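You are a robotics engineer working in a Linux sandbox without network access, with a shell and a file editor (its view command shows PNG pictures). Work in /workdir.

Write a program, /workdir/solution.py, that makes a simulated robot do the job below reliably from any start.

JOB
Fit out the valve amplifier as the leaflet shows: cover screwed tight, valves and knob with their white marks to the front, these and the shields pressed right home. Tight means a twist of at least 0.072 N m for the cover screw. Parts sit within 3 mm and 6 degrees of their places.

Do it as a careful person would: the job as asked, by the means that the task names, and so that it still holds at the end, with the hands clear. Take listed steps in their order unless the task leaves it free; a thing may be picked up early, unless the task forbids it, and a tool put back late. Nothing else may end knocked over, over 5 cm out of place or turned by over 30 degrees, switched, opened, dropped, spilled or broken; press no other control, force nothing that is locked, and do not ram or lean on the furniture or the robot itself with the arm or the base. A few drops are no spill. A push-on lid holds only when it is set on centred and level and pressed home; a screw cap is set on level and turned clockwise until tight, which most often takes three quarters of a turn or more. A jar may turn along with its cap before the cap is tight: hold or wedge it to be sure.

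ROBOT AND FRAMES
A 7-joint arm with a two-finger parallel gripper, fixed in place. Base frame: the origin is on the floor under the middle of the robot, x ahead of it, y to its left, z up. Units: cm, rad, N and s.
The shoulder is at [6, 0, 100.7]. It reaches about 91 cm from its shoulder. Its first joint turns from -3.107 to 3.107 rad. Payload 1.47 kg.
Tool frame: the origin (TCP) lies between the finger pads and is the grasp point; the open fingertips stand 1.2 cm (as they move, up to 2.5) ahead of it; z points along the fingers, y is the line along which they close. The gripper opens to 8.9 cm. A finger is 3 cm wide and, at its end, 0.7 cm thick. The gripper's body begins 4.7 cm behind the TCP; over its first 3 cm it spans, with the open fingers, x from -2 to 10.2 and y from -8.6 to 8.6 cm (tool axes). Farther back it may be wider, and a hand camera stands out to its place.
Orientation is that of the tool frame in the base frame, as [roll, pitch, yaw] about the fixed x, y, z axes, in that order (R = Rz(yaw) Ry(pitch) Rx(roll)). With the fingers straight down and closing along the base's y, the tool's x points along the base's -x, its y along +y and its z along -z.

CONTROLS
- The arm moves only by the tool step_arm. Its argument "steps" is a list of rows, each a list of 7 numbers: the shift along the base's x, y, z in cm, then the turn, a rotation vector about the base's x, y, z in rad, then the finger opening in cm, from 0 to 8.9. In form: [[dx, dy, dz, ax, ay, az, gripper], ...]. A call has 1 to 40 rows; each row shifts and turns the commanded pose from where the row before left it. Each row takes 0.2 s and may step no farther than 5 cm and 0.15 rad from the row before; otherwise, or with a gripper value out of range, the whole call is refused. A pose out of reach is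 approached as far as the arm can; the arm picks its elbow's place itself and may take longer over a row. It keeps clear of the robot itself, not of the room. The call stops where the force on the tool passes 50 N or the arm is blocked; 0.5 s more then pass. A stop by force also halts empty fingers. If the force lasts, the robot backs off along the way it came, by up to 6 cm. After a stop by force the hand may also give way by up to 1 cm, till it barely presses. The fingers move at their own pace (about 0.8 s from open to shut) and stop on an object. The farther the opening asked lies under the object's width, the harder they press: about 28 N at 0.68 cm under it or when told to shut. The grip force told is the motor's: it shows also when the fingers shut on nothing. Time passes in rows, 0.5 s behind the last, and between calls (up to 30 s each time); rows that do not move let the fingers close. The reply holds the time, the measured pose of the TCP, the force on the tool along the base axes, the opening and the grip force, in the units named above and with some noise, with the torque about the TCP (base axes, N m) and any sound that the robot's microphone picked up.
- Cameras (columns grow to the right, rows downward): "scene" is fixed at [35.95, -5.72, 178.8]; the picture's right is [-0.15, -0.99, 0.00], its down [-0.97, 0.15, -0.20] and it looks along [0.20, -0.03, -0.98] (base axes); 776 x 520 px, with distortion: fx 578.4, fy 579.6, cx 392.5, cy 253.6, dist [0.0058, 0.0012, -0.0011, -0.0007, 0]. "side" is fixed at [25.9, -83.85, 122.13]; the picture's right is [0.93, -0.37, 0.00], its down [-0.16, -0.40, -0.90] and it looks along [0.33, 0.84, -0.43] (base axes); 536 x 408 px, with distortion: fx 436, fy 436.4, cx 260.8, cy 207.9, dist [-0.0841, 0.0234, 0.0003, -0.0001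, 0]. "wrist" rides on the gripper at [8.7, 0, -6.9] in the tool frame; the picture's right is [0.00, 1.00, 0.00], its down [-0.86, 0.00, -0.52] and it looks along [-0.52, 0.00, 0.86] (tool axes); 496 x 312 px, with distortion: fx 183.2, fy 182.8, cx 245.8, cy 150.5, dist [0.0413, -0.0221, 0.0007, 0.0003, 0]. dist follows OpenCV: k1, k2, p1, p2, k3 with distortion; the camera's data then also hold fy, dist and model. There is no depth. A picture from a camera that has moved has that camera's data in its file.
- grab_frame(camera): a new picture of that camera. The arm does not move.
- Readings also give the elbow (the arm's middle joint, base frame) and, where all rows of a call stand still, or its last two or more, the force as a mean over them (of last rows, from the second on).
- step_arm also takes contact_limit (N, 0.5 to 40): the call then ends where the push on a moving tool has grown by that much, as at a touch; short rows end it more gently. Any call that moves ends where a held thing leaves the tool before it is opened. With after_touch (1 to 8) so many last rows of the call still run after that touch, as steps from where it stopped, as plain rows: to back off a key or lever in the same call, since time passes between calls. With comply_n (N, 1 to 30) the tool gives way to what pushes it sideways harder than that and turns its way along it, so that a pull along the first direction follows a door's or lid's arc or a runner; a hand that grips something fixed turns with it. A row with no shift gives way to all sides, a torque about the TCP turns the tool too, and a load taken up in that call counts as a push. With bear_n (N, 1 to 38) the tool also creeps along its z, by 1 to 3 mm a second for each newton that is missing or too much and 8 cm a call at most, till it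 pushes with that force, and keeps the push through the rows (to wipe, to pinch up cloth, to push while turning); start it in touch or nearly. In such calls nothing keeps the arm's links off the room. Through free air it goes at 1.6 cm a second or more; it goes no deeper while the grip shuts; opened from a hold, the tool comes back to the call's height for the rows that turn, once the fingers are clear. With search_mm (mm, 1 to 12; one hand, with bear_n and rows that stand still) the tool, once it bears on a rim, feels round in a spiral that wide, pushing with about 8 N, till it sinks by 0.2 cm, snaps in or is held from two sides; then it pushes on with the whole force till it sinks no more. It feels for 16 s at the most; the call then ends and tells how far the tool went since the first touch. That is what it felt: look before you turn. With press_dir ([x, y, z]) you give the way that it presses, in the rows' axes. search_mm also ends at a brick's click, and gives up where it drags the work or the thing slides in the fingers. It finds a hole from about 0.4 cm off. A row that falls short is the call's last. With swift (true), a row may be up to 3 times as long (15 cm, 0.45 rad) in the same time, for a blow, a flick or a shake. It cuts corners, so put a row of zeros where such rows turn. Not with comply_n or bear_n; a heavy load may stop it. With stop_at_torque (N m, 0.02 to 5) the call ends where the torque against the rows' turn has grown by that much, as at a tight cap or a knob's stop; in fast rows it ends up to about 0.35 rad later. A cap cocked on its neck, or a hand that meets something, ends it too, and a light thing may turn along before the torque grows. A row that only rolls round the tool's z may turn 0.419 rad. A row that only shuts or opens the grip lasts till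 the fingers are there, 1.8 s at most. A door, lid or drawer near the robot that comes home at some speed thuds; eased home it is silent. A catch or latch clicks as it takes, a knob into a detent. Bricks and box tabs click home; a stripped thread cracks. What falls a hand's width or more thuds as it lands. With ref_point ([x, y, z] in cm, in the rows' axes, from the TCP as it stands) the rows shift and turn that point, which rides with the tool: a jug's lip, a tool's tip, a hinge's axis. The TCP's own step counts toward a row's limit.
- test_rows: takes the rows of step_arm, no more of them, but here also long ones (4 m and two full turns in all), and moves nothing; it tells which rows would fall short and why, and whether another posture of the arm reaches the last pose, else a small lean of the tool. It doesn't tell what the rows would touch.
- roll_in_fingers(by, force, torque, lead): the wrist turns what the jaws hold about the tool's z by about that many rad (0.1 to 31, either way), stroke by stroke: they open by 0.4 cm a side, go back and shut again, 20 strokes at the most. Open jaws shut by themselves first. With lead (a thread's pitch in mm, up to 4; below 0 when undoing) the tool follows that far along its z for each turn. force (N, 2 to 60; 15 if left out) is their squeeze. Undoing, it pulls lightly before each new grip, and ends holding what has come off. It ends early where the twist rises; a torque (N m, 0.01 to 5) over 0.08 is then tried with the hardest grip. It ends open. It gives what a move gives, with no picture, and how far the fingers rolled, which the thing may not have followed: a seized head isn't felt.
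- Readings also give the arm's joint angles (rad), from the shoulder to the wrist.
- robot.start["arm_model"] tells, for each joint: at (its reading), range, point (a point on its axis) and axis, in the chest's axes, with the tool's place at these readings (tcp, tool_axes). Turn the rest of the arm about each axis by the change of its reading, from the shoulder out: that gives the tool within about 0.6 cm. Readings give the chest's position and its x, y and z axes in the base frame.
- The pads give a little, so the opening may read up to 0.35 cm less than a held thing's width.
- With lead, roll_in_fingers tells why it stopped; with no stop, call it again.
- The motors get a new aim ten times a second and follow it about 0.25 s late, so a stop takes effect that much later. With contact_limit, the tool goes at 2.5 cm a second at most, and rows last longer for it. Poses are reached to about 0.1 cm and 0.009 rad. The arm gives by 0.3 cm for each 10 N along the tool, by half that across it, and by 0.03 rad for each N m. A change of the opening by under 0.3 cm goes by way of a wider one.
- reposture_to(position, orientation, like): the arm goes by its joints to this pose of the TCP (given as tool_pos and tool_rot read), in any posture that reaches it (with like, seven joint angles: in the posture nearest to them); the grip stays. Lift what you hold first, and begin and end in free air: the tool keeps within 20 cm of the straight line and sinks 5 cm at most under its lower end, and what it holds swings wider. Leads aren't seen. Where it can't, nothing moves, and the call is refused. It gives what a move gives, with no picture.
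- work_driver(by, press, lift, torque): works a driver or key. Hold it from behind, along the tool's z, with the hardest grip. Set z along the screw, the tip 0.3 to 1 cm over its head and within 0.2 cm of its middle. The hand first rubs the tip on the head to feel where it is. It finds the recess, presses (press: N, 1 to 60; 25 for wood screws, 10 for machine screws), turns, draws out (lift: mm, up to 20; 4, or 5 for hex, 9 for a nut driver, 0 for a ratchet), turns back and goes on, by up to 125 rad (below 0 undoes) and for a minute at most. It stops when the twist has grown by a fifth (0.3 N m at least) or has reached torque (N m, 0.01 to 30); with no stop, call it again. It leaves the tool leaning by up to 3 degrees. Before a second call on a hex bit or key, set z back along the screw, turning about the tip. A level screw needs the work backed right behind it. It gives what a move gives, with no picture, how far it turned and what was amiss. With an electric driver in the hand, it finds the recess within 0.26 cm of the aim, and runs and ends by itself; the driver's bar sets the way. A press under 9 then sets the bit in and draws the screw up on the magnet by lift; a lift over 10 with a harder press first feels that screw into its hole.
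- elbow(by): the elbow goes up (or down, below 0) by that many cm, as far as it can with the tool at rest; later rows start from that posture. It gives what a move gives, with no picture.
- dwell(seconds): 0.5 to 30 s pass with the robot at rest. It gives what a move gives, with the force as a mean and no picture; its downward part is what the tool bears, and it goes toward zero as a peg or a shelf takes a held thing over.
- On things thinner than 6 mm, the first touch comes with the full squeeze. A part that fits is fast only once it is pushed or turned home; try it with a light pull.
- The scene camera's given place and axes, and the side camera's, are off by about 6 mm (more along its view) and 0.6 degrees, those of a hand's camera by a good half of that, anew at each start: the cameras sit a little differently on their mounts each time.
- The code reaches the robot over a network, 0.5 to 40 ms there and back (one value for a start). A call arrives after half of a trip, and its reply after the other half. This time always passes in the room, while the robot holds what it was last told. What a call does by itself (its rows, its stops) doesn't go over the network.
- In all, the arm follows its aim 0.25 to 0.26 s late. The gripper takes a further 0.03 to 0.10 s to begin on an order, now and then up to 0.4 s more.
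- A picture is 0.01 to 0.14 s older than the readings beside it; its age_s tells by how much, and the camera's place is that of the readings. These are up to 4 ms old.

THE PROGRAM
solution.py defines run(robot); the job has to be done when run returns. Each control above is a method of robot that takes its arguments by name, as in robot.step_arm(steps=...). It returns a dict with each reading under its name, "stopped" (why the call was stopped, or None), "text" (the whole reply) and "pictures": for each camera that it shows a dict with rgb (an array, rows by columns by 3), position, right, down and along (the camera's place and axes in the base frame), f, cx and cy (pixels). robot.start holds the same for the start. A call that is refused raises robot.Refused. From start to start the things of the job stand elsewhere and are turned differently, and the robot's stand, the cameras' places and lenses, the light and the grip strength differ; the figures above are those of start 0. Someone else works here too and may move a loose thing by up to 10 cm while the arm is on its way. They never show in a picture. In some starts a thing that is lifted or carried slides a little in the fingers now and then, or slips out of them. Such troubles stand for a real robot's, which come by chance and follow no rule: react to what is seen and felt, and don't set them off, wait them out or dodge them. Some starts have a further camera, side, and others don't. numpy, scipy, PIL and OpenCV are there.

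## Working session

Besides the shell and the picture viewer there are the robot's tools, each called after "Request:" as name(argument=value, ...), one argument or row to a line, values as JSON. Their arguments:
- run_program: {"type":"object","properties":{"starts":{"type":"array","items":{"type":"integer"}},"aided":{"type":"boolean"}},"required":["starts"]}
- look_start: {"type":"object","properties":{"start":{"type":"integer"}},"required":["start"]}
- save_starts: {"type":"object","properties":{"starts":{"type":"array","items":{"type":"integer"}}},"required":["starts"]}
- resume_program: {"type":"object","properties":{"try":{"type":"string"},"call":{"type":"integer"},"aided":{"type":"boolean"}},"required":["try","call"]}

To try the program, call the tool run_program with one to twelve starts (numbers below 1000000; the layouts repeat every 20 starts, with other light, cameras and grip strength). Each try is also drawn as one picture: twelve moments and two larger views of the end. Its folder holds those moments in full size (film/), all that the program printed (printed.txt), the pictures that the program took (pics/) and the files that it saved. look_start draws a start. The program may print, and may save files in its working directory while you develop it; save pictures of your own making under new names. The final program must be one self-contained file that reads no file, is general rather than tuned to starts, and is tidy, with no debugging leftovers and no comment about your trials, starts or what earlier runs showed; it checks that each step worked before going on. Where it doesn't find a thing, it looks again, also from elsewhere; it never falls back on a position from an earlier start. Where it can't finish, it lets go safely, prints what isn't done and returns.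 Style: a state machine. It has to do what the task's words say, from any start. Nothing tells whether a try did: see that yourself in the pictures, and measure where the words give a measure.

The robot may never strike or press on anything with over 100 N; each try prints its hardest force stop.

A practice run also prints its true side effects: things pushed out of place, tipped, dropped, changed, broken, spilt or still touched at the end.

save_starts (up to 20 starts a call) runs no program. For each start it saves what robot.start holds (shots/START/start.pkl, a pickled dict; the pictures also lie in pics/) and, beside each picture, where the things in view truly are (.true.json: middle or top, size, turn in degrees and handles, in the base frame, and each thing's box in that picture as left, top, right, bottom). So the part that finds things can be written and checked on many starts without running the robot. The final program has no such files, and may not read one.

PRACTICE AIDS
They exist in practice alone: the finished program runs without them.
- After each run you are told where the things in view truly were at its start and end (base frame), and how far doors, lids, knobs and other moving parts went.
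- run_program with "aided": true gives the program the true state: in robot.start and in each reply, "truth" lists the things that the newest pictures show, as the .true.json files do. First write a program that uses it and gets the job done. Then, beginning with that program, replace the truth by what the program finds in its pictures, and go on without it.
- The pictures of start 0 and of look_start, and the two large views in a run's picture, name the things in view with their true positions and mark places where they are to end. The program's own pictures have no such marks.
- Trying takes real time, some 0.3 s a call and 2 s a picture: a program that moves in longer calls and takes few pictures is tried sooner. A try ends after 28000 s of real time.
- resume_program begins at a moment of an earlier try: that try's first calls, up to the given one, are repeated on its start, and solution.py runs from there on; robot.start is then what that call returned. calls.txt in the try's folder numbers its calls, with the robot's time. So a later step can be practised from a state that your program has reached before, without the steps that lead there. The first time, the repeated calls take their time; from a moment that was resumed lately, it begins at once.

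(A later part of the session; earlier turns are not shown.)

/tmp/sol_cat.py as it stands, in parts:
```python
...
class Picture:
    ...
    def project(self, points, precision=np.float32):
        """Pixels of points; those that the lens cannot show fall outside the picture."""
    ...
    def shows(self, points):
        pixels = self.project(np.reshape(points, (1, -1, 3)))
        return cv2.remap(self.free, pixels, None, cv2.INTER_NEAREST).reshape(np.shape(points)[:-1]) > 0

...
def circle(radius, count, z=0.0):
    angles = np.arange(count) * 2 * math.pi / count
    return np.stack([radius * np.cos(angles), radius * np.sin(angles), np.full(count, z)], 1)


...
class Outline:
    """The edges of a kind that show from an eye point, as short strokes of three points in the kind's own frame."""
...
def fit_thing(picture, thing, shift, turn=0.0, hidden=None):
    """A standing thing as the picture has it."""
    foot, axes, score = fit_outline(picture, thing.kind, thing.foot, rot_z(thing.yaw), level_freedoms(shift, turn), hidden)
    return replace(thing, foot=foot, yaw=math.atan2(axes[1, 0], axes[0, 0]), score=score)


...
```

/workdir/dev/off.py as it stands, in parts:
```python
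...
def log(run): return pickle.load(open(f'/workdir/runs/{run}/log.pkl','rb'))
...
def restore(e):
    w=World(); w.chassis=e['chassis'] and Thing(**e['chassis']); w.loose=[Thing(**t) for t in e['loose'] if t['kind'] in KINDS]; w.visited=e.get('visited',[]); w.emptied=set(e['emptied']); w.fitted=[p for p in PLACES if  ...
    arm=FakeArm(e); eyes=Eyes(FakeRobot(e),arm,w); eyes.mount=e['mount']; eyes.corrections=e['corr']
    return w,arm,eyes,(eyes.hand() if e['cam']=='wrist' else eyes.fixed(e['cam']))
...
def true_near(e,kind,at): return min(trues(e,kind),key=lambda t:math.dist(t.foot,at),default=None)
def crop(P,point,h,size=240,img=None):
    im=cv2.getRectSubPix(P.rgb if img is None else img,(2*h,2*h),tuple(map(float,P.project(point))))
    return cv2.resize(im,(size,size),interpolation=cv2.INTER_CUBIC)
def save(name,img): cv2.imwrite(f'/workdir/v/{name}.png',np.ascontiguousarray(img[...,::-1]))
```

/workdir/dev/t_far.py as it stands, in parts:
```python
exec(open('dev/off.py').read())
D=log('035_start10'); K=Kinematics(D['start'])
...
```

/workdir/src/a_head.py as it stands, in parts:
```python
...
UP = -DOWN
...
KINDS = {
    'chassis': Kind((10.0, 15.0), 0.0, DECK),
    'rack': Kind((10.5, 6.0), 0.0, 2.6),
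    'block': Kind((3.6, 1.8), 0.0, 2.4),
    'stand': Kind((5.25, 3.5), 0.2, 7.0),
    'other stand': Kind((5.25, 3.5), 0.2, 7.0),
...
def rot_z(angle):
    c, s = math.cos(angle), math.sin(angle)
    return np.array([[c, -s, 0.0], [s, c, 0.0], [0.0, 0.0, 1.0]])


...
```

Request:
run_program(
  starts=[1,5,6,7,9,10,12,14,15,16,17,18],
  aided=true,
)

```text
start 1: the program ran to its end; ended at 720 s after 477 calls; force stops 0; side effects: none; picture: runs/036_start1/film.png
truly, at the start (base frame, cm): amplifier chassis middle [43.8, 2.0, 78.5], turned -90.0 degrees; transformer cover middle [45.4, -25.3, 75.6], turned -81.0 degrees; cover screw middle [55.7, -26.3, 75.6], turned -175.0 degrees; cover screw middle [56.1, -29.9, 75.6], turned -175.0 degrees; volume knob middle [55.1, -17.1, 73.9], turned -27.0 degrees; rectifier valve middle [50.3, 23.2, 79.5], turned -147.0 degrees; driver valve middle [38.5, 30.7, 78.6], turned 153.0 degrees; driver valve middle [42.3, 23.4, 78.6], turned -132.0 degrees; power valve middle [46.5, 30.5, 80.4], turned 138.0 degrees; power valve middle [54.5, 30.2, 80.4], turned -167.0 degrees; valve shield middle [35.5, -17.4, 77.1], turned 31.0 degrees; valve shield middle [37.1, -24.8, 77.1], turned 152.0 degrees; valve rack middle [46.4, 26.9, 74.3], turned -92.0 degrees; cross screwdriver middle [61.3, 9.8, 74.5], turned -86.0 degrees
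truly, at the end (base frame, cm): amplifier chassis middle [43.8, 2.0, 78.5], turned -90.0 degrees; transformer cover middle [50.4, 2.0, 81.4], turned -90.0 degrees; volume knob middle [37.2, 2.0, 79.9], turned -90.0 degrees; rectifier valve middle [43.6, 2.0, 82.8], turned 180.0 degrees; driver valve middle [37.8, -4.8, 81.9], turned 180.0 degrees; driver valve middle [37.7, 8.8, 81.9], turned 180.0 degrees; power valve middle [43.4, -9.8, 83.7], turned 180.0 degrees; power valve middle [43.3, 13.8, 83.8], turned -180.0 degrees; valve shield middle [37.8, 8.8, 82.9], turned 117.0 degrees; valve shield middle [37.8, -4.8, 82.9], turned -162.0 degrees; valve rack middle [46.4, 26.9, 74.3], turned -92.0 degrees; woofer screw middle [42.3, 43.1, 75.6], turned 180.0 degrees; cross screwdriver middle [35.0, 46.0, 74.5], turned -90.0 degrees; electric cross screwdriver middle [52.7, 48.5, 88.9], turned -90.0 degrees; woofer screw middle [42.3, 46.7, 75.6], turned -180.0 degrees; way bar (green end pushed in: it drives in; red: o middle [52.2, 48.5, 83.8], slid to 0.5 (shut -0.5, open 0.5)
truly, parts that move: way bar (green end pushed in: it drives in; red: o slides from -5 (shut) to 5 (open) mm: 5 at the start, 5 to 5 on the way, 5 at the end; electric cross screwdriver shaft turns from 0 (shut) to 360 (open) degrees: -0 at the start, -4438.2 to -0 on the way, -0 at the end
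approach: the screw no longer stands as it did
The amplifier is fitted out.

start 5: the program ran to its end; ended at 700 s after 465 calls; force stops 0; side effects: none; picture: runs/036_start5/film.png
truly, at the start (base frame, cm): amplifier chassis middle [53.8, -3.0, 78.5], turned -90.0 degrees; transformer cover middle [53.1, -28.0, 75.6], turned -96.0 degrees; cover screw middle [64.7, -29.8, 75.6], turned 171.0 degrees; cover screw middle [64.1, -33.4, 75.6], turned 171.0 degrees; volume knob middle [73.3, -17.8, 73.9], turned 21.0 degrees; rectifier valve middle [63.1, 19.9, 79.5], turned -144.0 degrees; driver valve middle [51.0, 26.8, 78.6], turned 156.0 degrees; driver valve middle [55.1, 19.7, 78.6], turned -129.0 degrees; power valve middle [59.0, 27.0, 80.4], turned 141.0 degrees; power valve middle [67.0, 27.1, 80.4], turned -164.0 degrees; valve shield middle [44.0, -24.0, 77.1], turned 176.0 degrees; valve shield middle [45.4, -31.5, 77.1], turned -159.0 degrees; electric cross screwdriver middle [62.7, 43.5, 88.9], turned -90.0 degrees; woofer screw middle [52.3, 38.1, 75.6], turned 180.0 degrees; way bar (green end pushed in: it drives in; red: o middle [62.2, 43.5, 83.8], slid to 0.5 (shut -0.5, open 0.5); woofer screw middle [52.3, 41.7, 75.6], turned -180.0 degrees
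truly, at the end (base frame, cm): amplifier chassis middle [53.8, -3.0, 78.5], turned -90.0 degrees; transformer cover middle [60.4, -3.1, 81.4], turned -90.0 degrees; cover screw middle [60.4, 0.9, 83.4], turned 166.0 degrees; cover screw middle [60.4, -6.9, 83.4], turned 37.0 degrees; volume knob middle [47.2, -3.0, 79.9], turned -91.0 degrees; rectifier valve middle [53.6, -3.0, 82.9], turned 180.0 degrees; driver valve middle [47.8, -9.8, 81.9], turned -180.0 degrees; driver valve middle [47.8, 3.8, 82.0], turned 180.0 degrees; power valve middle [53.3, -14.8, 83.8], turned 180.0 degrees; power valve middle [53.3, 8.7, 83.8], turned 180.0 degrees; valve shield middle [47.8, 3.8, 82.9], turned -15.0 degrees; valve shield middle [47.8, -9.8, 82.9], turned 106.0 degrees; cross screwdriver middle [45.0, 41.0, 74.5], turned -90.0 degrees; woofer screw middle [52.3, 38.1, 75.6], turned 180.0 degrees; woofer screw middle [52.3, 41.7, 75.6], turned -180.0 degrees; valve rack middle [59.0, 23.4, 74.3], turned -89.0 degrees
truly, parts that move: way bar (green end pushed in: it drives in; red: o slides from -5 (shut) to 5 (open) mm: 5 at the start, 5 to 5 on the way, 5 at the end; electric cross screwdriver shaft turns from 0 (shut) to 360 (open) degrees: -0 at the start, -4437.2 to -0 on the way, -0 at the end
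The amplifier is fitted out.

start 6: the program ran to its end; ended at 576 s after 365 calls; force stops 0; side effects: none; picture: runs/036_start6/film.png
truly, at the start (base frame, cm): amplifier chassis middle [43.8, -13.0, 78.5], turned -90.0 degrees; transformer cover middle [45.8, -41.2, 75.6], turned -89.0 degrees; cover screw middle [58.2, -42.0, 75.6], turned -163.0 degrees; cover screw middle [59.2, -45.4, 75.6], turned -163.0 degrees; volume knob middle [48.2, -31.8, 73.9], turned -14.0 degrees; rectifier valve middle [55.8, 9.2, 79.5], turned -146.0 degrees; driver valve middle [44.0, 16.7, 78.6], turned 154.0 degrees; driver valve middle [47.8, 9.4, 78.6], turned -131.0 degrees; power valve middle [51.9, 16.5, 80.4], turned 139.0 degrees; power valve middle [59.9, 16.2, 80.4], turned -166.0 degrees; valve shield middle [37.6, -32.9, 77.1], turned -167.0 degrees; valve shield middle [35.2, -44.7, 77.1], turned 155.0 degrees; electric cross screwdriver middle [52.7, 33.5, 88.9], turned -90.0 degrees; way bar (green end pushed in: it drives in; red: o middle [52.2, 33.5, 83.8], slid to 0.5 (shut -0.5, open 0.5); woofer screw middle [42.3, 28.1, 75.6], turned 180.0 degrees; valve rack middle [51.9, 12.9, 74.3], turned -91.0 degrees
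truly, at the end (base frame, cm): amplifier chassis middle [43.8, -13.0, 78.5], turned -90.0 degrees; transformer cover middle [50.4, -13.1, 81.4], turned -90.0 degrees; cover screw middle [50.4, -16.9, 83.4], turned -147.0 degrees; cover screw middle [50.4, -9.1, 83.4], turned -88.0 degrees; volume knob middle [37.2, -13.0, 79.9], turned -92.0 degrees; rectifier valve middle [43.6, -13.0, 82.9], turned 180.0 degrees; driver valve middle [37.7, -19.8, 81.9], turned 180.0 degrees; driver valve middle [37.8, -6.2, 81.8], turned 180.0 degrees; power valve middle [51.9, 16.4, 80.4], turned 139.0 degrees; power valve middle [59.9, 16.2, 80.4], turned -166.0 degrees; valve shield middle [37.6, -32.9, 77.1], turned -167.0 degrees; valve shield middle [35.2, -44.7, 77.1], turned 155.0 degrees; electric cross screwdriver middle [52.7, 33.5, 88.9], turned -90.0 degrees; woofer screw middle [42.3, 28.1, 75.6], turned 180.0 degrees; way bar (green end pushed in: it drives in; red: o middle [52.2, 33.5, 83.8], slid to 0.5 (shut -0.5, open 0.5); cross screwdriver middle [35.0, 31.0, 74.5], turned -90.0 degrees
truly, parts that move: way bar (green end pushed in: it drives in; red: o slides from -5 (shut) to 5 (open) mm: 5 at the start, 5 to 5 on the way, 5 at the end; electric cross screwdriver shaft turns from 0 (shut) to 360 (open) degrees: -0 at the start, -4505.5 to -0 on the way, -4505.5 at the end
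approach: the shield no longer stands as it did
approach: the shield no longer stands as it did
approach: the shield no longer stands as it did
approach: the shield no longer stands as it did
approach: the shield no longer stands as it did
Not done: fit the right shield, fit the left shield, fit the right power valve, fit the left power valve

start 7: the program ran to its end; ended at 585 s after 376 calls; force stops 0; side effects: triode shield on the floor; picture: runs/036_start7/film.png
truly, at the start (base frame, cm): amplifier chassis middle [65.7, -2.4, 78.5], turned -80.0 degrees; transformer cover middle [65.5, -32.1, 75.6], turned -107.0 degrees; cover screw middle [73.7, -29.8, 75.6], turned -176.0 degrees; cover screw middle [73.9, -33.4, 75.6], turned -176.0 degrees; volume knob middle [66.2, -22.7, 73.9], turned -55.0 degrees; rectifier valve middle [69.4, 18.7, 79.5], turned -147.0 degrees; driver valve middle [57.6, 26.2, 78.6], turned 153.0 degrees; driver valve middle [61.4, 18.9, 78.6], turned -132.0 degrees; power valve middle [65.6, 26.0, 80.4], turned 138.0 degrees; power valve middle [73.6, 25.7, 80.4], turned -167.0 degrees; valve shield middle [56.5, -26.0, 77.1], turned 180.0 degrees; valve shield middle [55.9, -33.5, 77.1], turned 152.0 degrees; cross screwdriver middle [55.0, 41.0, 74.5], turned -90.0 degrees; woofer screw middle [62.3, 38.1, 75.6], turned 180.0 degrees; woofer screw middle [62.3, 41.7, 75.6], turned 180.0 degrees; woofer screw block middle [62.3, 43.5, 74.2], turned -90.0 degrees
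truly, at the end (base frame, cm): amplifier chassis middle [65.7, -2.4, 78.5], turned -80.0 degrees; transformer cover middle [72.1, -1.3, 81.4], turned -79.0 degrees; cover screw middle [72.9, -5.1, 83.4], turned -167.0 degrees; cover screw middle [71.5, 2.6, 83.4], turned 116.0 degrees; volume knob middle [59.2, -3.6, 79.9], turned -81.0 degrees; rectifier valve middle [65.4, -2.4, 82.9], turned -170.0 degrees; driver valve middle [61.0, -10.2, 81.8], turned -170.0 degrees; driver valve middle [58.5, 3.2, 81.8], turned -170.0 degrees; power valve middle [65.6, 26.0, 80.4], turned 138.0 degrees; power valve middle [73.6, 25.7, 80.4], turned -167.0 degrees; valve shield middle [93.5, -67.6, 4.1], turned -96.0 degrees; valve shield middle [55.9, -33.5, 77.1], turned 152.0 degrees
truly, parts that move: way bar (green end pushed in: it drives in; red: o slides from -5 (shut) to 5 (open) mm: 5 at the start, 5 to 5 on the way, 5 at the end; electric cross screwdriver shaft turns from 0 (shut) to 360 (open) degrees: -0 at the start, -4512.5 to -0 on the way, -4512.5 at the end
approach: the shield no longer stands as it did
approach: the shield no longer stands as it did
approach: the shield no longer stands as it did
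approach: the shield no longer stands as it did
approach: the shield no longer stands as it did
Not done: fit the right shield, fit the left shield, fit the right power valve, fit the left power valve

start 9: the program ran to its end; ended at 759 s after 500 calls; force stops 0; side effects: none; picture: runs/036_start9/film.png
truly, at the start (base frame, cm): amplifier chassis middle [60.1, -6.9, 78.5], turned -87.0 degrees; transformer cover middle [59.4, -35.6, 75.6], turned -85.0 degrees; cover screw middle [70.0, -39.8, 75.6], turned -158.0 degrees; volume knob middle [69.4, -29.6, 73.9], turned -43.0 degrees; rectifier valve middle [69.8, 13.4, 79.5], turned -142.0 degrees; driver valve middle [57.4, 19.9, 78.6], turned 158.0 degrees; driver valve middle [61.8, 12.9, 78.6], turned -127.0 degrees; power valve middle [65.3, 20.3, 80.4], turned 143.0 degrees; power valve middle [73.3, 20.8, 80.4], turned -162.0 degrees; valve shield middle [50.9, -28.0, 77.1], turned 163.0 degrees; valve shield middle [51.2, -39.1, 77.1], turned 122.0 degrees
truly, at the end (base frame, cm): amplifier chassis middle [60.1, -6.9, 78.5], turned -87.0 degrees; transformer cover middle [66.7, -6.6, 81.4], turned 93.0 degrees; volume knob middle [53.5, -7.3, 79.9], turned -86.0 degrees; rectifier valve middle [59.9, -6.9, 82.8], turned -177.0 degrees; driver valve middle [54.4, -14.0, 81.9], turned -177.0 degrees; driver valve middle [53.7, -0.5, 81.9], turned -177.0 degrees; power valve middle [60.3, -18.7, 83.8], turned -177.0 degrees; power valve middle [59.1, 4.8, 83.7], turned -177.0 degrees; valve shield middle [54.5, -14.0, 82.9], turned -42.0 degrees; valve shield middle [53.8, -0.4, 82.9], turned -58.0 degrees; cross screwdriver middle [50.0, 36.0, 74.5], turned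 -90.0 degrees; woofer screw middle [57.3, 33.1, 75.6], turned 180.0 degrees; woofer screw middle [57.3, 36.7, 75.6], turned 180.0 degrees
truly, parts that move: way bar (green end pushed in: it drives in; red: o slides from -5 (shut) to 5 (open) mm: 5 at the start, 5 to 5 on the way, 5 at the end; electric cross screwdriver shaft turns from 0 (shut) to 360 (open) degrees: -0 at the start, -4571 to -0 on the way, -0 at the end
locate: no tool is found
locate: no tool is found
The amplifier is fitted out.

start 10: the program ran to its end; ended at 199 s after 121 calls; force stops 0; side effects: none; picture: runs/036_start10/film.png
truly, at the start (base frame, cm): amplifier chassis middle [63.8, -8.0, 78.5], turned -90.0 degrees; transformer cover middle [64.4, -31.6, 75.6], turned 88.0 degrees; cover screw middle [64.0, -40.8, 75.6], turned 175.0 degrees; cover screw middle [63.7, -44.4, 75.6], turned 175.0 degrees; volume knob middle [71.4, -32.1, 73.9], turned -8.0 degrees; rectifier valve middle [73.9, 13.9, 79.5], turned -166.0 degrees; driver valve middle [65.3, 25.0, 78.6], turned 134.0 degrees; driver valve middle [66.4, 16.8, 78.6], turned -151.0 degrees; power valve middle [72.7, 22.1, 80.4], turned 119.0 degrees; power valve middle [80.2, 19.2, 80.4], turned 174.0 degrees; valve shield middle [54.9, -30.7, 77.1], turned 170.0 degrees; valve shield middle [55.6, -38.3, 77.1], turned -141.0 degrees; cross screwdriver middle [55.0, 36.0, 74.5], turned -90.0 degrees
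truly, at the end (base frame, cm): amplifier chassis middle [63.8, -8.0, 78.5], turned -90.0 degrees; transformer cover middle [70.4, -8.1, 81.4], turned 90.0 degrees; cover screw middle [70.4, -11.9, 83.9], turned 177.0 degrees; cover screw middle [70.4, -4.1, 83.9], turned -150.0 degrees; volume knob middle [71.4, -32.1, 73.9], turned -8.0 degrees; rectifier valve middle [73.9, 13.9, 79.5], turned -166.0 degrees; driver valve middle [65.3, 25.0, 78.6], turned 134.0 degrees; driver valve middle [66.4, 16.8, 78.6], turned -151.0 degrees; power valve middle [72.7, 22.1, 80.4], turned 119.0 degrees; power valve middle [80.2, 19.2, 80.4], turned 174.0 degrees; valve shield middle [54.9, -30.7, 77.1], turned 170.0 degrees; valve shield middle [55.6, -38.3, 77.1], turned -141.0 degrees
truly, parts that move: way bar (green end pushed in: it drives in; red: o slides from -5 (shut) to 5 (open) mm: 5 at the start, 5 to 5 on the way, 5 at the end; electric cross screwdriver shaft turns from 0 (shut) to 360 (open) degrees: -0 at the start, -0 to -0 on the way, -0 at the end
locate: the hand has no room at the tool
locate: the hand has no room at the tool
locate: the hand has no room at the tool
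locate: the hand has no room at the tool
locate: the hand has no room at the tool
Not done: tighten the right screw, tighten the left screw, put back the screwdriver, fit the knob, fit the rectifier, fi

start 12: the program ran to its end; ended at 668 s after 422 calls; force stops 0; side effects: none; picture: runs/036_start12/film.png
truly, at the start (base frame, cm): amplifier chassis middle [58.8, -8.0, 78.5], turned -90.0 degrees; transformer cover middle [59.8, -31.0, 75.6], turned -84.0 degrees; volume knob middle [69.8, -28.4, 73.9], turned -50.0 degrees; rectifier valve middle [61.0, 13.0, 79.5], turned -150.0 degrees; driver valve middle [49.6, 21.1, 78.6], turned 150.0 degrees; driver valve middle [53.0, 13.6, 78.6], turned -135.0 degrees; power valve middle [57.6, 20.4, 80.4], turned 135.0 degrees; power valve middle [65.5, 19.8, 80.4], turned -170.0 degrees; valve shield middle [50.4, -27.3, 77.1], turned 166.0 degrees; valve shield middle [51.4, -34.5, 77.1], turned 162.0 degrees; cover screw block middle [59.7, -41.8, 74.2], turned -108.0 degrees; electric cross screwdriver middle [78.1, -37.8, 88.9], turned -92.0 degrees; way bar (green end pushed in: it drives in; red: o middle [77.7, -37.8, 83.8], slid to 0.5 (shut -0.5, open 0.5)
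truly, at the end (base frame, cm): amplifier chassis middle [58.8, -8.0, 78.5], turned -90.0 degrees; transformer cover middle [65.3, -8.0, 81.4], turned 90.0 degrees; volume knob middle [65.4, -24.4, 73.9], turned 92.0 degrees; rectifier valve middle [61.0, 13.0, 79.5], turned -150.0 degrees; driver valve middle [49.6, 21.1, 78.6], turned 150.0 degrees; driver valve middle [53.0, 13.6, 78.6], turned -135.0 degrees; power valve middle [57.6, 20.4, 80.4], turned 135.0 degrees; power valve middle [65.5, 19.8, 80.4], turned -170.0 degrees; valve shield middle [50.4, -27.3, 77.1], turned 166.0 degrees; valve shield middle [51.4, -34.5, 77.1], turned 162.0 degrees; cross screwdriver middle [50.0, 36.0, 74.5], turned -90.0 degrees; valve rack middle [57.3, 16.9, 74.3], turned -95.0 degrees; woofer screw middle [57.3, 33.1, 75.6], turned 180.0 degrees; woofer screw middle [57.3, 36.7, 75.6], turned 180.0 degrees
truly, parts that move: way bar (green end pushed in: it drives in; red: o slides from -5 (shut) to 5 (open) mm: 5 at the start, 5 to 5 on the way, 5 at the end; electric cross screwdriver shaft turns from 0 (shut) to 360 (open) degrees: -0 at the start, -4533 to -0 on the way, -0 at the end
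recover: the knob is not in the fingers
locate: no knob is found
locate: no knob is found
locate: no knob is found
locate: no knob is found
Not done: fit the knob, fit the rectifier, fit the right driver valve, fit the left driver valve, fit the right shield,

start 14: the program ran to its end; ended at 1116 s after 745 calls; force stops 0; side effects: none; picture: runs/036_start14/film.png
truly, at the start (base frame, cm): amplifier chassis middle [53.8, -8.0, 78.5], turned -90.0 degrees; transformer cover middle [55.4, -37.5, 75.6], turned -77.0 degrees; cover screw middle [63.7, -37.9, 75.6], turned -177.0 degrees; cover screw middle [63.9, -41.5, 75.6], turned -177.0 degrees; volume knob middle [55.0, -27.9, 73.9], turned 160.0 degrees; rectifier valve middle [67.0, 13.4, 79.5], turned -151.0 degrees; driver valve middle [55.8, 21.8, 78.6], turned 149.0 degrees; driver valve middle [59.0, 14.2, 78.6], turned -136.0 degrees; power valve middle [63.8, 21.0, 80.4], turned 134.0 degrees; power valve middle [71.7, 20.1, 80.4], turned -171.0 degrees; valve shield middle [47.3, -27.4, 77.1], turned 180.0 degrees; valve shield middle [47.6, -40.1, 77.1], turned 172.0 degrees; electric cross screwdriver middle [62.7, 38.5, 88.9], turned -90.0 degrees; way bar (green end pushed in: it drives in; red: o middle [62.2, 38.5, 83.8], slid to 0.5 (shut -0.5, open 0.5); cross screwdriver middle [45.0, 36.0, 74.5], turned -90.0 degrees; woofer screw block middle [52.3, 38.5, 74.2], turned -90.0 degrees
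truly, at the end (base frame, cm): amplifier chassis middle [53.8, -8.0, 78.5], turned -90.0 degrees; transformer cover middle [60.4, -8.1, 81.4], turned 90.0 degrees; cover screw middle [60.4, -11.9, 83.4], turned -175.0 degrees; cover screw middle [60.4, -4.1, 83.4], turned -179.0 degrees; volume knob middle [47.2, -8.0, 79.9], turned -90.0 degrees; rectifier valve middle [53.6, -8.0, 82.9], turned 180.0 degrees; driver valve middle [47.8, -14.8, 81.9], turned 180.0 degrees; driver valve middle [47.7, -1.2, 81.9], turned 180.0 degrees; power valve middle [63.8, 21.0, 80.4], turned 134.0 degrees; power valve middle [71.7, 20.1, 80.4], turned -171.0 degrees; valve shield middle [47.8, -14.8, 82.9], turned 95.0 degrees; valve shield middle [47.6, -40.1, 77.1], turned 172.0 degrees
truly, parts that move: way bar (green end pushed in: it drives in; red: o slides from -5 (shut) to 5 (open) mm: 5 at the start, 5 to 5 on the way, 5 at the end; electric cross screwdriver shaft turns from 0 (shut) to 360 (open) degrees: -0 at the start, -4537 to -0 on the way, -4537 at the end
approach: the shield no longer stands as it did
approach: the shield no longer stands as it did
approach: the shield no longer stands as it did
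approach: the shield no longer stands as it did
approach: the shield no longer stands as it did
Not done: fit the left shield, fit the right power valve, fit the left power valve

start 15: the program ran to its end; ended at 732 s after 478 calls; force stops 0; side effects: none; picture: runs/036_start15/film.png
truly, at the start (base frame, cm): amplifier chassis middle [48.8, -3.0, 78.5], turned -90.0 degrees; transformer cover middle [48.0, -28.6, 75.6], turned -84.0 degrees; cover screw middle [56.7, -34.4, 75.6], turned 161.0 degrees; cover screw middle [55.6, -37.8, 75.6], turned 161.0 degrees; volume knob middle [69.5, -12.2, 73.9], turned -41.0 degrees; rectifier valve middle [55.6, 19.6, 79.5], turned -145.0 degrees; driver valve middle [43.5, 26.7, 78.6], turned 155.0 degrees; driver valve middle [47.6, 19.6, 78.6], turned -130.0 degrees; power valve middle [51.5, 26.8, 80.4], turned 140.0 degrees; power valve middle [59.5, 26.8, 80.4], turned -165.0 degrees; valve shield middle [39.0, -21.7, 77.1], turned 178.0 degrees; valve shield middle [39.3, -31.0, 77.1], turned 157.0 degrees; valve rack middle [51.6, 23.2, 74.3], turned -90.0 degrees; electric cross screwdriver middle [57.7, 43.5, 88.9], turned -90.0 degrees; woofer screw middle [47.3, 38.1, 75.6], turned 180.0 degrees; woofer screw middle [47.3, 41.7, 75.6], turned 180.0 degrees
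truly, at the end (base frame, cm): amplifier chassis middle [48.8, -3.0, 78.5], turned -90.0 degrees; transformer cover middle [55.4, -3.0, 81.4], turned 90.0 degrees; cover screw middle [55.4, 0.9, 83.4], turned 18.0 degrees; cover screw middle [55.4, -6.9, 83.4], turned -3.0 degrees; volume knob middle [42.2, -3.0, 79.9], turned -90.0 degrees; rectifier valve middle [48.6, -3.0, 82.9], turned 180.0 degrees; driver valve middle [42.8, -9.8, 81.9], turned 180.0 degrees; driver valve middle [42.8, 3.8, 81.8], turned 180.0 degrees; power valve middle [48.4, -14.8, 83.8], turned 180.0 degrees; power valve middle [48.4, 8.8, 83.7], turned 180.0 degrees; valve shield middle [42.8, 3.8, 82.9], turned -62.0 degrees; valve shield middle [42.8, -9.8, 82.9], turned 120.0 degrees; cross screwdriver middle [40.0, 41.0, 74.5], turned -90.0 degrees; woofer screw middle [47.3, 38.1, 75.6], turned 180.0 degrees; valve rack middle [51.6, 23.2, 74.3], turned -90.0 degrees; woofer screw middle [47.3, 41.7, 75.6], turned 180.0 degrees
truly, parts that move: way bar (green end pushed in: it drives in; red: o slides from -5 (shut) to 5 (open) mm: 5 at the start, 5 to 5 on the way, 5 at the end; electric cross screwdriver shaft turns from 0 (shut) to 360 (open) degrees: -0 at the start, -4490.8 to -0 on the way, -0 at the end
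carry: there is no clear way
The amplifier is fitted out.

start 16: the program ran to its end; ended at 753 s after 479 calls; force stops 0; side effects: none; picture: runs/036_start16/film.png
truly, at the start (base frame, cm): amplifier chassis middle [58.8, 2.0, 78.5], turned -90.0 degrees; transformer cover middle [61.3, -26.9, 75.6], turned -96.0 degrees; cover screw middle [68.6, -28.2, 75.6], turned -168.0 degrees; cover screw middle [69.3, -31.7, 75.6], turned -168.0 degrees; volume knob middle [71.6, -17.3, 73.9], turned 164.0 degrees; rectifier valve middle [65.0, 24.3, 79.5], turned -142.0 degrees; driver valve middle [52.6, 30.8, 78.6], turned 158.0 degrees; driver valve middle [57.0, 23.8, 78.6], turned -127.0 degrees; power valve middle [60.6, 31.2, 80.4], turned 143.0 degrees; power valve middle [68.6, 31.7, 80.4], turned -162.0 degrees; valve shield middle [49.9, -20.4, 77.1], turned -157.0 degrees; valve shield middle [53.9, -28.3, 77.1], turned -167.0 degrees; cross screwdriver middle [50.0, 46.0, 74.5], turned -90.0 degrees; woofer screw middle [57.3, 43.1, 75.6], turned 180.0 degrees; woofer screw middle [57.3, 46.7, 75.6], turned 180.0 degrees; woofer screw middle [57.3, 50.3, 75.6], turned 180.0 degrees
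truly, at the end (base frame, cm): amplifier chassis middle [58.8, 2.0, 78.5], turned -90.0 degrees; transformer cover middle [65.4, 1.9, 81.4], turned 89.0 degrees; cover screw middle [65.4, -1.9, 83.4], turned 26.0 degrees; cover screw middle [65.4, 5.9, 83.4], turned 106.0 degrees; volume knob middle [52.2, 2.0, 79.9], turned -87.0 degrees; rectifier valve middle [58.6, 2.0, 82.9], turned 180.0 degrees; driver valve middle [52.8, -4.8, 81.8], turned 180.0 degrees; driver valve middle [52.7, 8.8, 81.9], turned 180.0 degrees; power valve middle [58.3, -9.8, 83.7], turned 180.0 degrees; power valve middle [58.4, 13.7, 83.7], turned 180.0 degrees; valve shield middle [52.8, -4.8, 82.9], turned 3.0 degrees; valve shield middle [52.8, 8.8, 82.9], turned 19.0 degrees
truly, parts that move: way bar (green end pushed in: it drives in; red: o slides from -5 (shut) to 5 (open) mm: 5 at the start, 5 to 5 on the way, 5 at the end; electric cross screwdriver shaft turns from 0 (shut) to 360 (open) degrees: -0 at the start, -4506.8 to -0 on the way, -0 at the end
grasp: the cover has been moved
The amplifier is fitted out.

start 17: the program ran to its end; ended at 698 s after 458 calls; force stops 0; side effects: none; picture: runs/036_start17/film.png
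truly, at the start (base frame, cm): amplifier chassis middle [63.8, -3.0, 78.5], turned -90.0 degrees; transformer cover middle [65.0, -25.6, 75.6], turned -110.0 degrees; cover screw middle [70.7, -34.9, 75.6], turned -176.0 degrees; cover screw middle [71.0, -38.5, 75.6], turned -176.0 degrees; volume knob middle [73.0, -24.2, 73.9], turned -21.0 degrees; rectifier valve middle [69.2, 17.8, 79.5], turned -145.0 degrees; driver valve middle [57.2, 25.1, 78.6], turned 155.0 degrees; driver valve middle [61.2, 17.8, 78.6], turned -130.0 degrees; power valve middle [65.2, 25.0, 80.4], turned 140.0 degrees; power valve middle [73.2, 25.0, 80.4], turned -165.0 degrees; valve shield middle [56.0, -22.3, 77.1], turned 159.0 degrees; valve shield middle [60.9, -37.6, 77.1], turned 155.0 degrees
truly, at the end (base frame, cm): amplifier chassis middle [63.8, -3.0, 78.5], turned -90.0 degrees; transformer cover middle [70.4, -3.0, 81.4], turned -90.0 degrees; cover screw middle [70.4, -6.9, 83.4], turned 151.0 degrees; cover screw middle [70.4, 0.9, 83.4], turned 148.0 degrees; volume knob middle [57.2, -3.0, 79.9], turned -88.0 degrees; rectifier valve middle [63.6, -3.0, 82.9], turned 180.0 degrees; driver valve middle [57.8, -9.8, 81.8], turned 180.0 degrees; driver valve middle [57.8, 3.8, 81.9], turned 180.0 degrees; power valve middle [63.4, -14.8, 83.8], turned 180.0 degrees; power valve middle [63.4, 8.7, 83.7], turned 180.0 degrees; valve shield middle [57.8, -9.8, 82.9], turned -147.0 degrees; valve shield middle [57.8, 3.8, 82.9], turned -35.0 degrees
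truly, parts that move: way bar (green end pushed in: it drives in; red: o slides from -5 (shut) to 5 (open) mm: 5 at the start, 5 to 5 on the way, 5 at the end; electric cross screwdriver shaft turns from 0 (shut) to 360 (open) degrees: -0 at the start, -4495.7 to -0 on the way, -0 at the end
The amplifier is fitted out.

start 18: the program ran to its end; ended at 744 s after 460 calls; force stops 0; side effects: none; picture: runs/036_start18/film.png
truly, at the start (base frame, cm): amplifier chassis middle [58.8, 2.0, 78.5], turned -90.0 degrees; transformer cover middle [59.3, -22.6, 75.6], turned -84.0 degrees; cover screw middle [69.0, -29.0, 75.6], turned 163.0 degrees; cover screw middle [68.0, -32.5, 75.6], turned 163.0 degrees; volume knob middle [73.2, -14.8, 73.9], turned 55.0 degrees; rectifier valve middle [63.6, 23.0, 79.5], turned -139.0 degrees; driver valve middle [50.9, 28.9, 78.6], turned 161.0 degrees; driver valve middle [55.6, 22.2, 78.6], turned -124.0 degrees; power valve middle [58.9, 29.7, 80.4], turned 146.0 degrees; power valve middle [66.9, 30.5, 80.4], turned -159.0 degrees; valve shield middle [49.8, -20.0, 77.1], turned 168.0 degrees; valve shield middle [59.6, -32.5, 77.1], turned -164.0 degrees; valve rack middle [59.3, 26.1, 74.3], turned -84.0 degrees; cross screwdriver middle [50.0, 46.0, 74.5], turned -90.0 degrees; electric cross screwdriver middle [67.7, 48.5, 88.9], turned -90.0 degrees
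truly, at the end (base frame, cm): amplifier chassis middle [58.8, 2.0, 78.5], turned -90.0 degrees; transformer cover middle [65.4, 2.0, 81.4], turned 90.0 degrees; cover screw middle [65.4, -1.9, 83.4], turned 102.0 degrees; cover screw middle [65.4, 5.9, 83.4], turned 96.0 degrees; volume knob middle [52.2, 2.0, 79.9], turned -89.0 degrees; rectifier valve middle [58.6, 2.0, 82.8], turned 180.0 degrees; driver valve middle [52.8, -4.8, 81.8], turned 180.0 degrees; driver valve middle [52.8, 8.8, 81.9], turned 180.0 degrees; power valve middle [58.4, -9.8, 83.7], turned 180.0 degrees; power valve middle [58.3, 13.7, 83.8], turned -180.0 degrees; valve shield middle [52.8, 8.8, 82.9], turned -28.0 degrees; valve shield middle [52.8, -4.8, 82.9], turned 6.0 degrees
truly, parts that move: way bar (green end pushed in: it drives in; red: o slides from -5 (shut) to 5 (open) mm: 5 at the start, 5 to 5 on the way, 5 at the end; electric cross screwdriver shaft turns from 0 (shut) to 360 (open) degrees: -0 at the start, -4516.6 to -0 on the way, -0 at the end
The amplifier is fitted out.
```

```bash
cd /workdir; grep -v "^      #.* foot" runs/036_start7/trace.txt | awk '/locate right shield/{f=1} f' | head -32 | cut -c1-230; echo; grep -v "^      #.* foot" runs/036_start12/trace.txt | awk '/locate knob/{f=1} f' | head -16 | cut -c1-230
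```

```text
#307 t=481.1 locate right shield
    shield [ 56.45 -26.07  73.13] s=0.57 err [-0.05 -0.07  0.08] yaw 0.0 tilt 0
   hold [0. 0. 7.] lean 0.0 spin 140.0
#309 t=484.0 approach right shield
    shield [ 56.51 -25.97  73.13] s=0.52 err [0.01 0.03 0.08] yaw 0.0 tilt 0
#311 t=486.8 grasp right shield
   hold [ 0.07 -0.    7.03] lean 0.0 spin 140.0
#316 t=492.7 carry right shield
      #317 step_arm {} t=496.0 p=[56.22, -20.04, 98.55] F=[0.5, -0.3, -0.3] gap=3.2 gf=0.1 ['heard: thud, thud', 'stopped in row 14: the held thing left the tool; the commanded pose is now the measured on']
carry: the arm was stopped on its way: stopped in row 14: the held thing left the tool; the commanded pose is now the measured one
#317 t=496.0 recover right shield
recover: the shield is not in the fingers
#317 t=496.0 recover right shield
#319 t=497.6 survey right shield
    [('stand', [81.6, -28.0], 0.68), ('other stand', [72.8, 43.7], 0.59), ('rack', [65.6, 22.5], np.float64(0.76)), ('shield', [55.9, -33.6], 0.74), ('block', [73.7, -31.6], 0.78)]
#322 t=502.1 sweep right shield
    [('stand', [81.9, -28.2], 0.62), ('other stand', [72.8, 43.7], 0.59), ('rack', [65.6, 22.5], np.float64(0.76)), ('shield', [96.2, -18.5], 0.67), ('shield', [55.7, -33.6], 0.65), ('block', [73.5, -31.8], 0.75)]
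#328 t=512.6 locate right shield
    shield [ 55.76 -33.53  73.13] s=0.56 err [-0.14 -0.03  0.08] yaw 0.0 tilt 0
   hold [0. 0. 7.] lean 0.0 spin 170.0
#330 t=515.4 approach right shield
approach: the shield no longer stands as it did
#332 t=517.5 recover right shield
#335 t=520.7 locate right shield
    shield [ 55.77 -33.55  73.13] s=0.56 err [-0.13 -0.05  0.08] yaw 0.0 tilt 0
   hold [0. 0. 7.] lean 0.0 spin 170.0
#337 t=521.6 approach right shield
approach: the shield no longer stands as it did
#339 t=523.7 recover right shield
#342 t=526.9 survey right shield
    [('stand', [81.6, -28.0], 0.67), ('other stand', [72.8, 43.7], 0.59), ('rack', [65.5, 22.4], np.float64(0.76)), ('shield', [55.9, -33.6], 0.73), ('shield', [96.2, -18.5], 0.67), ('block', [73.7, -31.6], 0.78)]
#345 t=534.5 sweep right shield

#325 t=510.0 locate knob
    knob [ 69.86 -28.49  73.05] s=0.80 err [ 0.06 -0.09  0.05] yaw -0.2 tilt 0
   hold [-0.9   0.    2.85] lean 0.0 spin 100.0
#328 t=513.6 approach knob
    knob [ 69.77 -28.4   73.05] s=0.81 err [-0.03  0.    0.05] yaw 0.2 tilt 0
#330 t=519.6 grasp knob
      #332 step_arm {'contact_limit': 4.0} t=524.4 p=[69.28, -27.66, 77.46] F=[-1.0, -0.7, 1.3] gap=4.15 gf=0.1 ['stopped in row 17: the force on the tool changed by as much as was asked; the commanded po']
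grasp: the hand touched something on its way to the knob
#332 t=524.4 recover knob
#335 t=530.6 locate knob
    knob [ 69.78 -28.36  73.05] s=0.83 err [-0.02  0.04  0.05] yaw -1.4 tilt 0
   hold [-0.9   0.    2.85] lean 0.0 spin 100.0
#338 t=532.6 approach knob
    knob [ 69.69 -28.34  73.05] s=0.80 err [-0.11  0.06  0.05] yaw 0.7 tilt 0
#340 t=535.2 grasp knob
      #342 step_arm {'contact_limit': 4.0} t=540.1 p=[69.09, -27.56, 77.49] F=[0.3, -0.3, 0.4] gap=4.18 gf=0.2 ['stopped in row 17: the force on the tool changed by as much as was asked; the commanded po']
```

View /workdir/runs/036_start7/film.png

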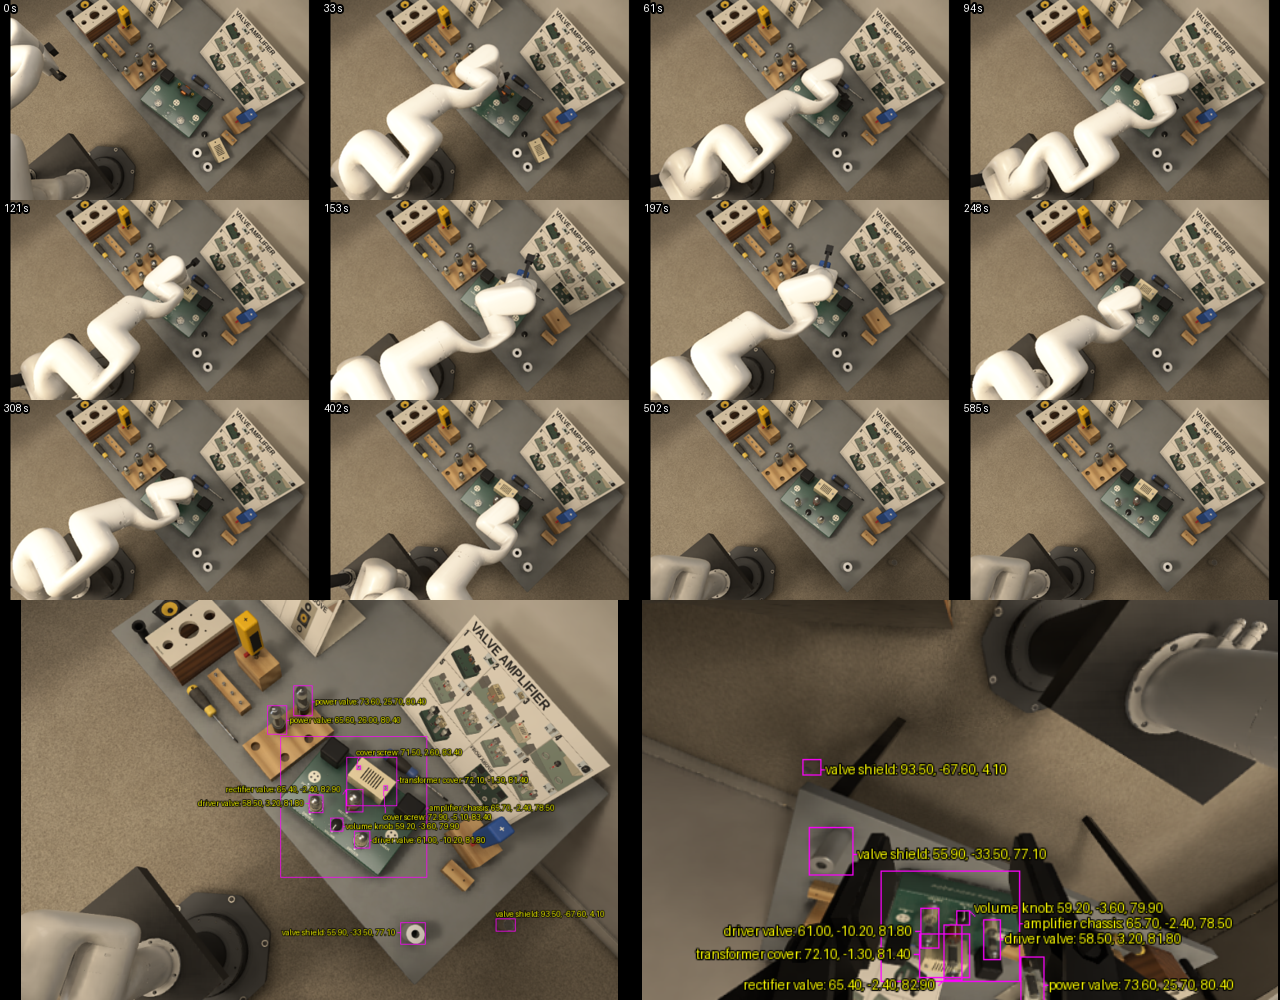

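```bash
cd /workdir; grep -v "^      #.* foot" runs/036_start12/trace.txt | awk '/#340 t=/{f=1} f' | head -30 | cut -c1-230; for s in 1 9 15 16 14; do echo "== $s"; grep -v "^      #.* foot" runs/036_start$s/trace.txt | grep -B5 -A2 -m2 "^[a-z_]*: " | cut -c1-180; done
```

```text
#340 t=535.2 grasp knob
      #342 step_arm {'contact_limit': 4.0} t=540.1 p=[69.09, -27.56, 77.49] F=[0.3, -0.3, 0.4] gap=4.18 gf=0.2 ['stopped in row 17: the force on the tool changed by as much as was asked; the commanded po']
grasp: the hand touched something on its way to the knob
#342 t=540.1 recover knob
#345 t=546.4 survey knob
    [('stand', [78.1, -37.5], 0.66), ('other stand', [67.5, 38.5], 0.65), ('rack', [57.2, 17.0], np.float64(0.71)), ('shield', [50.4, -27.3], 0.73), ('shield', [51.5, -34.5], 0.7), ('block', [59.7, -41.6], 0.77), ('knob', [69.8, -
#347 t=550.2 sweep knob
    [('stand', [78.1, -37.5], 0.66), ('other stand', [67.5, 38.5], 0.65), ('rack', [57.2, 17.0], np.float64(0.71)), ('shield', [50.4, -27.3], 0.73), ('shield', [51.5, -34.5], 0.7), ('block', [59.7, -41.6], 0.77), ('knob', [69.8, -
#347 t=550.2 locate knob
    knob [ 69.89 -28.35  73.05] s=0.82 err [0.09 0.05 0.05] yaw 3.7 tilt 0
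   hold [-0.9   0.    2.85] lean 0.0 spin 150.0
#349 t=557.5 approach knob
    knob [ 69.75 -28.35  73.05] s=0.80 err [-0.05  0.05  0.05] yaw -0.7 tilt 0
#351 t=561.2 grasp knob
   hold [-0.87 -0.    2.95] lean 0.0 spin 150.0
#357 t=569.2 carry knob
      #358 step_arm {} t=571.5 p=[67.14, -22.92, 91.1] F=[1.4, -0.3, 1.0] gap=1.84 gf=0.6 ['stopped in row 9: the held thing left the tool; the commanded pose is now the measured one']
carry: the arm was stopped on its way: stopped in row 9: the held thing left the tool; the commanded pose is now the measured one
#358 t=571.5 recover knob
recover: the knob is not in the fingers
#358 t=571.5 recover knob
      #359 step_arm {} t=572.4 p=[67.23, -22.95, 91.12] F=[0.13, 0.09, -0.09] gap=3.24 gf=0.0 ['heard: thud']
#360 t=573.4 survey knob
    [('stand', [78.1, -37.5], 0.66), ('other stand', [67.4, 38.5], 0.65), ('rack', [57.2, 17.0], np.float64(0.71)), ('shield', [50.6, -27.3], 0.74), ('shield', [51.5, -34.5], 0.72), ('block', [59.7, -41.6], 0.77)]
#362 t=577.9 sweep knob
    [('stand', [78.1, -37.7], 0.64), ('other stand', [67.4, 38.5], 0.65), ('rack', [57.2, 16.7], np.float64(0.65)), ('shield', [51.3, -34.5], 0.73), ('shield', [50.3, -27.3], 0.78), ('block', [59.7, -41.9], 0.76)]
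#386 t=614.6 locate knob
locate: no knob is found
#386 t=614.6 recover knob
#388 t=617.6 locate knob
== 1
   RESULT cover [50.36  1.96 78.79] s=0.00 err [-0.04 -0.04 -0.01] yaw 0.1 tilt 0
#60 t=106.8 locate left screw
    screw [ 56.2  -31.86  74.59] s=0.56 err [ 0.1  -1.96 -0.01] yaw 0.0 tilt 0
   hold [0. 0. 4.] lean 0.0 spin -70.0
#62 t=110.2 approach left screw
approach: the screw no longer stands as it did
#64 t=114.8 recover left screw
#67 t=118.7 locate left screw
== 9
#73 t=129.6 release left screw
#75 t=131.8 check left screw
   RESULT screw [66.47 -2.76 82.85] s=0.00 err [-0.03 -0.06 -0.05] yaw 0.0 tilt 0
   RESULT cover [66.66 -6.66 78.75] s=0.00 err [-0.04 -0.06 -0.05] yaw -0.2 tilt 0
#76 t=131.8 locate right screw
locate: no tool is found
#86 t=141.8 recover right screw
#88 t=144.1 locate right screw
locate: no tool is found
#98 t=151.9 recover right screw
#100 t=154.1 survey right screw
== 15
#267 t=445.4 approach left driver valve
    driver [47.63 19.61 74.17] s=0.72 err [0.03 0.01 0.07] yaw 0.6 tilt 0
#270 t=457.0 grasp left driver valve
   hold [ 0.75 -0.    6.62] lean -7.0 spin 40.0
#276 t=465.3 carry left driver valve
carry: there is no clear way
#276 t=465.3 recover left driver valve
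#279 t=471.4 carry left driver valve
== 16
    cover [ 61.25 -26.98  73.06] s=0.79 err [-0.05 -0.08  0.06] yaw -0.4 tilt 0
   hold [3.  0.  4.2] lean 0.0 spin -180.0
#10 t=34.5 approach cover
    cover [ 61.23 -26.95  73.06] s=0.84 err [-0.07 -0.05  0.06] yaw -0.5 tilt 0
#12 t=38.1 grasp cover
grasp: the cover has been moved
#16 t=43.7 recover cover
#19 t=51.7 locate cover
== 14
   hold [-8.17 -0.   16.52] lean 30.0 spin -90.0
   in hand tool [60.45 -4.22 86.86] s=0.00 err [-0.05 -0.02 -0.04] yaw -0.2 tilt 0
   fit chassis [53.79 -8.05 72.98] s=0.00 err [-0.01 -0.05 -0.02] yaw -0.1 tilt 0
#99 t=181.0 drive left screw
#108 t=203.6 put_back screwdriver
put_back: the screwdriver does not go back
#158 t=258.1 recover screwdriver
      #160 step_arm {} t=262.4 p=[73.34, -35.35, 108.72] F=[-0.1, -0.5, -3.1] gap=4.2 gf=26.9 ['out of reach, approached as far as the arm can: row 7 (row 7: the arm is stretched; 
#161 t=262.4 put_back screwdriver
put_back: the screwdriver does not go back
#210 t=325.3 recover screwdriver
      #212 step_arm {} t=329.6 p=[73.27, -35.37, 107.94] F=[0.0, -1.5, -3.4] gap=4.2 gf=26.7 ['out of reach, approached as far as the arm can: row 6 (row 6: the arm is stretched; s
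```

```bash
cd /workdir; cat > dev/v_fit.py <<'EOF'
# v_fit.py kind RUN:n ... : crops round the true things with the outline drawn at the truth
exec(open('dev/off.py').read())
kind=sys.argv[1]; ims=[]; cache={}
for run,n in [a.split(':') for a in sys.argv[2:]]:
    D=cache.setdefault(run,None) or log(run); cache[run]=D
    e=min(D['log'],key=lambda e:abs(e['n']-int(n))); w,arm,eyes,P=restore(e)
    t=true_near(e,kind,e['part']['foot'] if e['part'] and e['part']['kind']==kind else arm.position); f=fit_thing(P,t,0.6,0.1*(KINDS[kind].half[0]>0))
    mid=t.foot+UP*KINDS[kind].height/2; h=int(max(KINDS[kind].height,3)*0.9*183/math.dist(mid,P.place)); S=300
    im=(255*(crop(P,mid,h,S)/255.)**0.7).astype(np.uint8); im2=im.copy()
    own=np.array(Outline(kind,(P.place-f.foot)@rot_z(f.yaw)).strokes).reshape(-1,3); pts=f.foot+own@rot_z(f.yaw).T
    for p,ok in zip(P.project(pts),P.shows(pts)): cv2.circle(im2,tuple(np.round((p-P.project(mid))*S/(2*h)+S/2-0.5).astype(int)),1,(255,0,0) if ok else (0,0,255),-1)
    cv2.putText(im,f"{run[9:]} {e['n']} {e['state']} s={f.score:.2f}",(5,15),0,0.5,(255,255,0),1); ims.append(np.vstack([im,im2])); print(run,e['n'],f.foot-t.foot,round(f.score,2))
save('pics',np.hstack(ims))
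EOF
grep -n -m1 -B1 "approach: the shield" runs/036_start6/trace.txt runs/036_start14/trace.txt | cut -c1-100
```

```text
runs/036_start6/trace.txt-261-#302 t=479.5 approach right shield
runs/036_start6/trace.txt:262:approach: the shield no longer stands as it did
--
runs/036_start14/trace.txt-524-#682 t=1012.9 approach left shield
runs/036_start14/trace.txt:525:approach: the shield no longer stands as it did
```

```bash
cd /workdir; python3 dev/v_fit.py shield 036_start6:304 036_start14:684 036_start7:332 036_start7:330 036_start5:400
```

```text
036_start6 304 [0.03 0.03 0.  ] 0.47
036_start14 684 [-0.12 -0.04  0.  ] 0.48
036_start7 332 [ 0.18 -0.01  0.  ] 0.45
036_start7 330 [-0.11 -0.02  0.  ] 0.55
036_start5 411 [0.05 0.1  0.  ] 0.8
```

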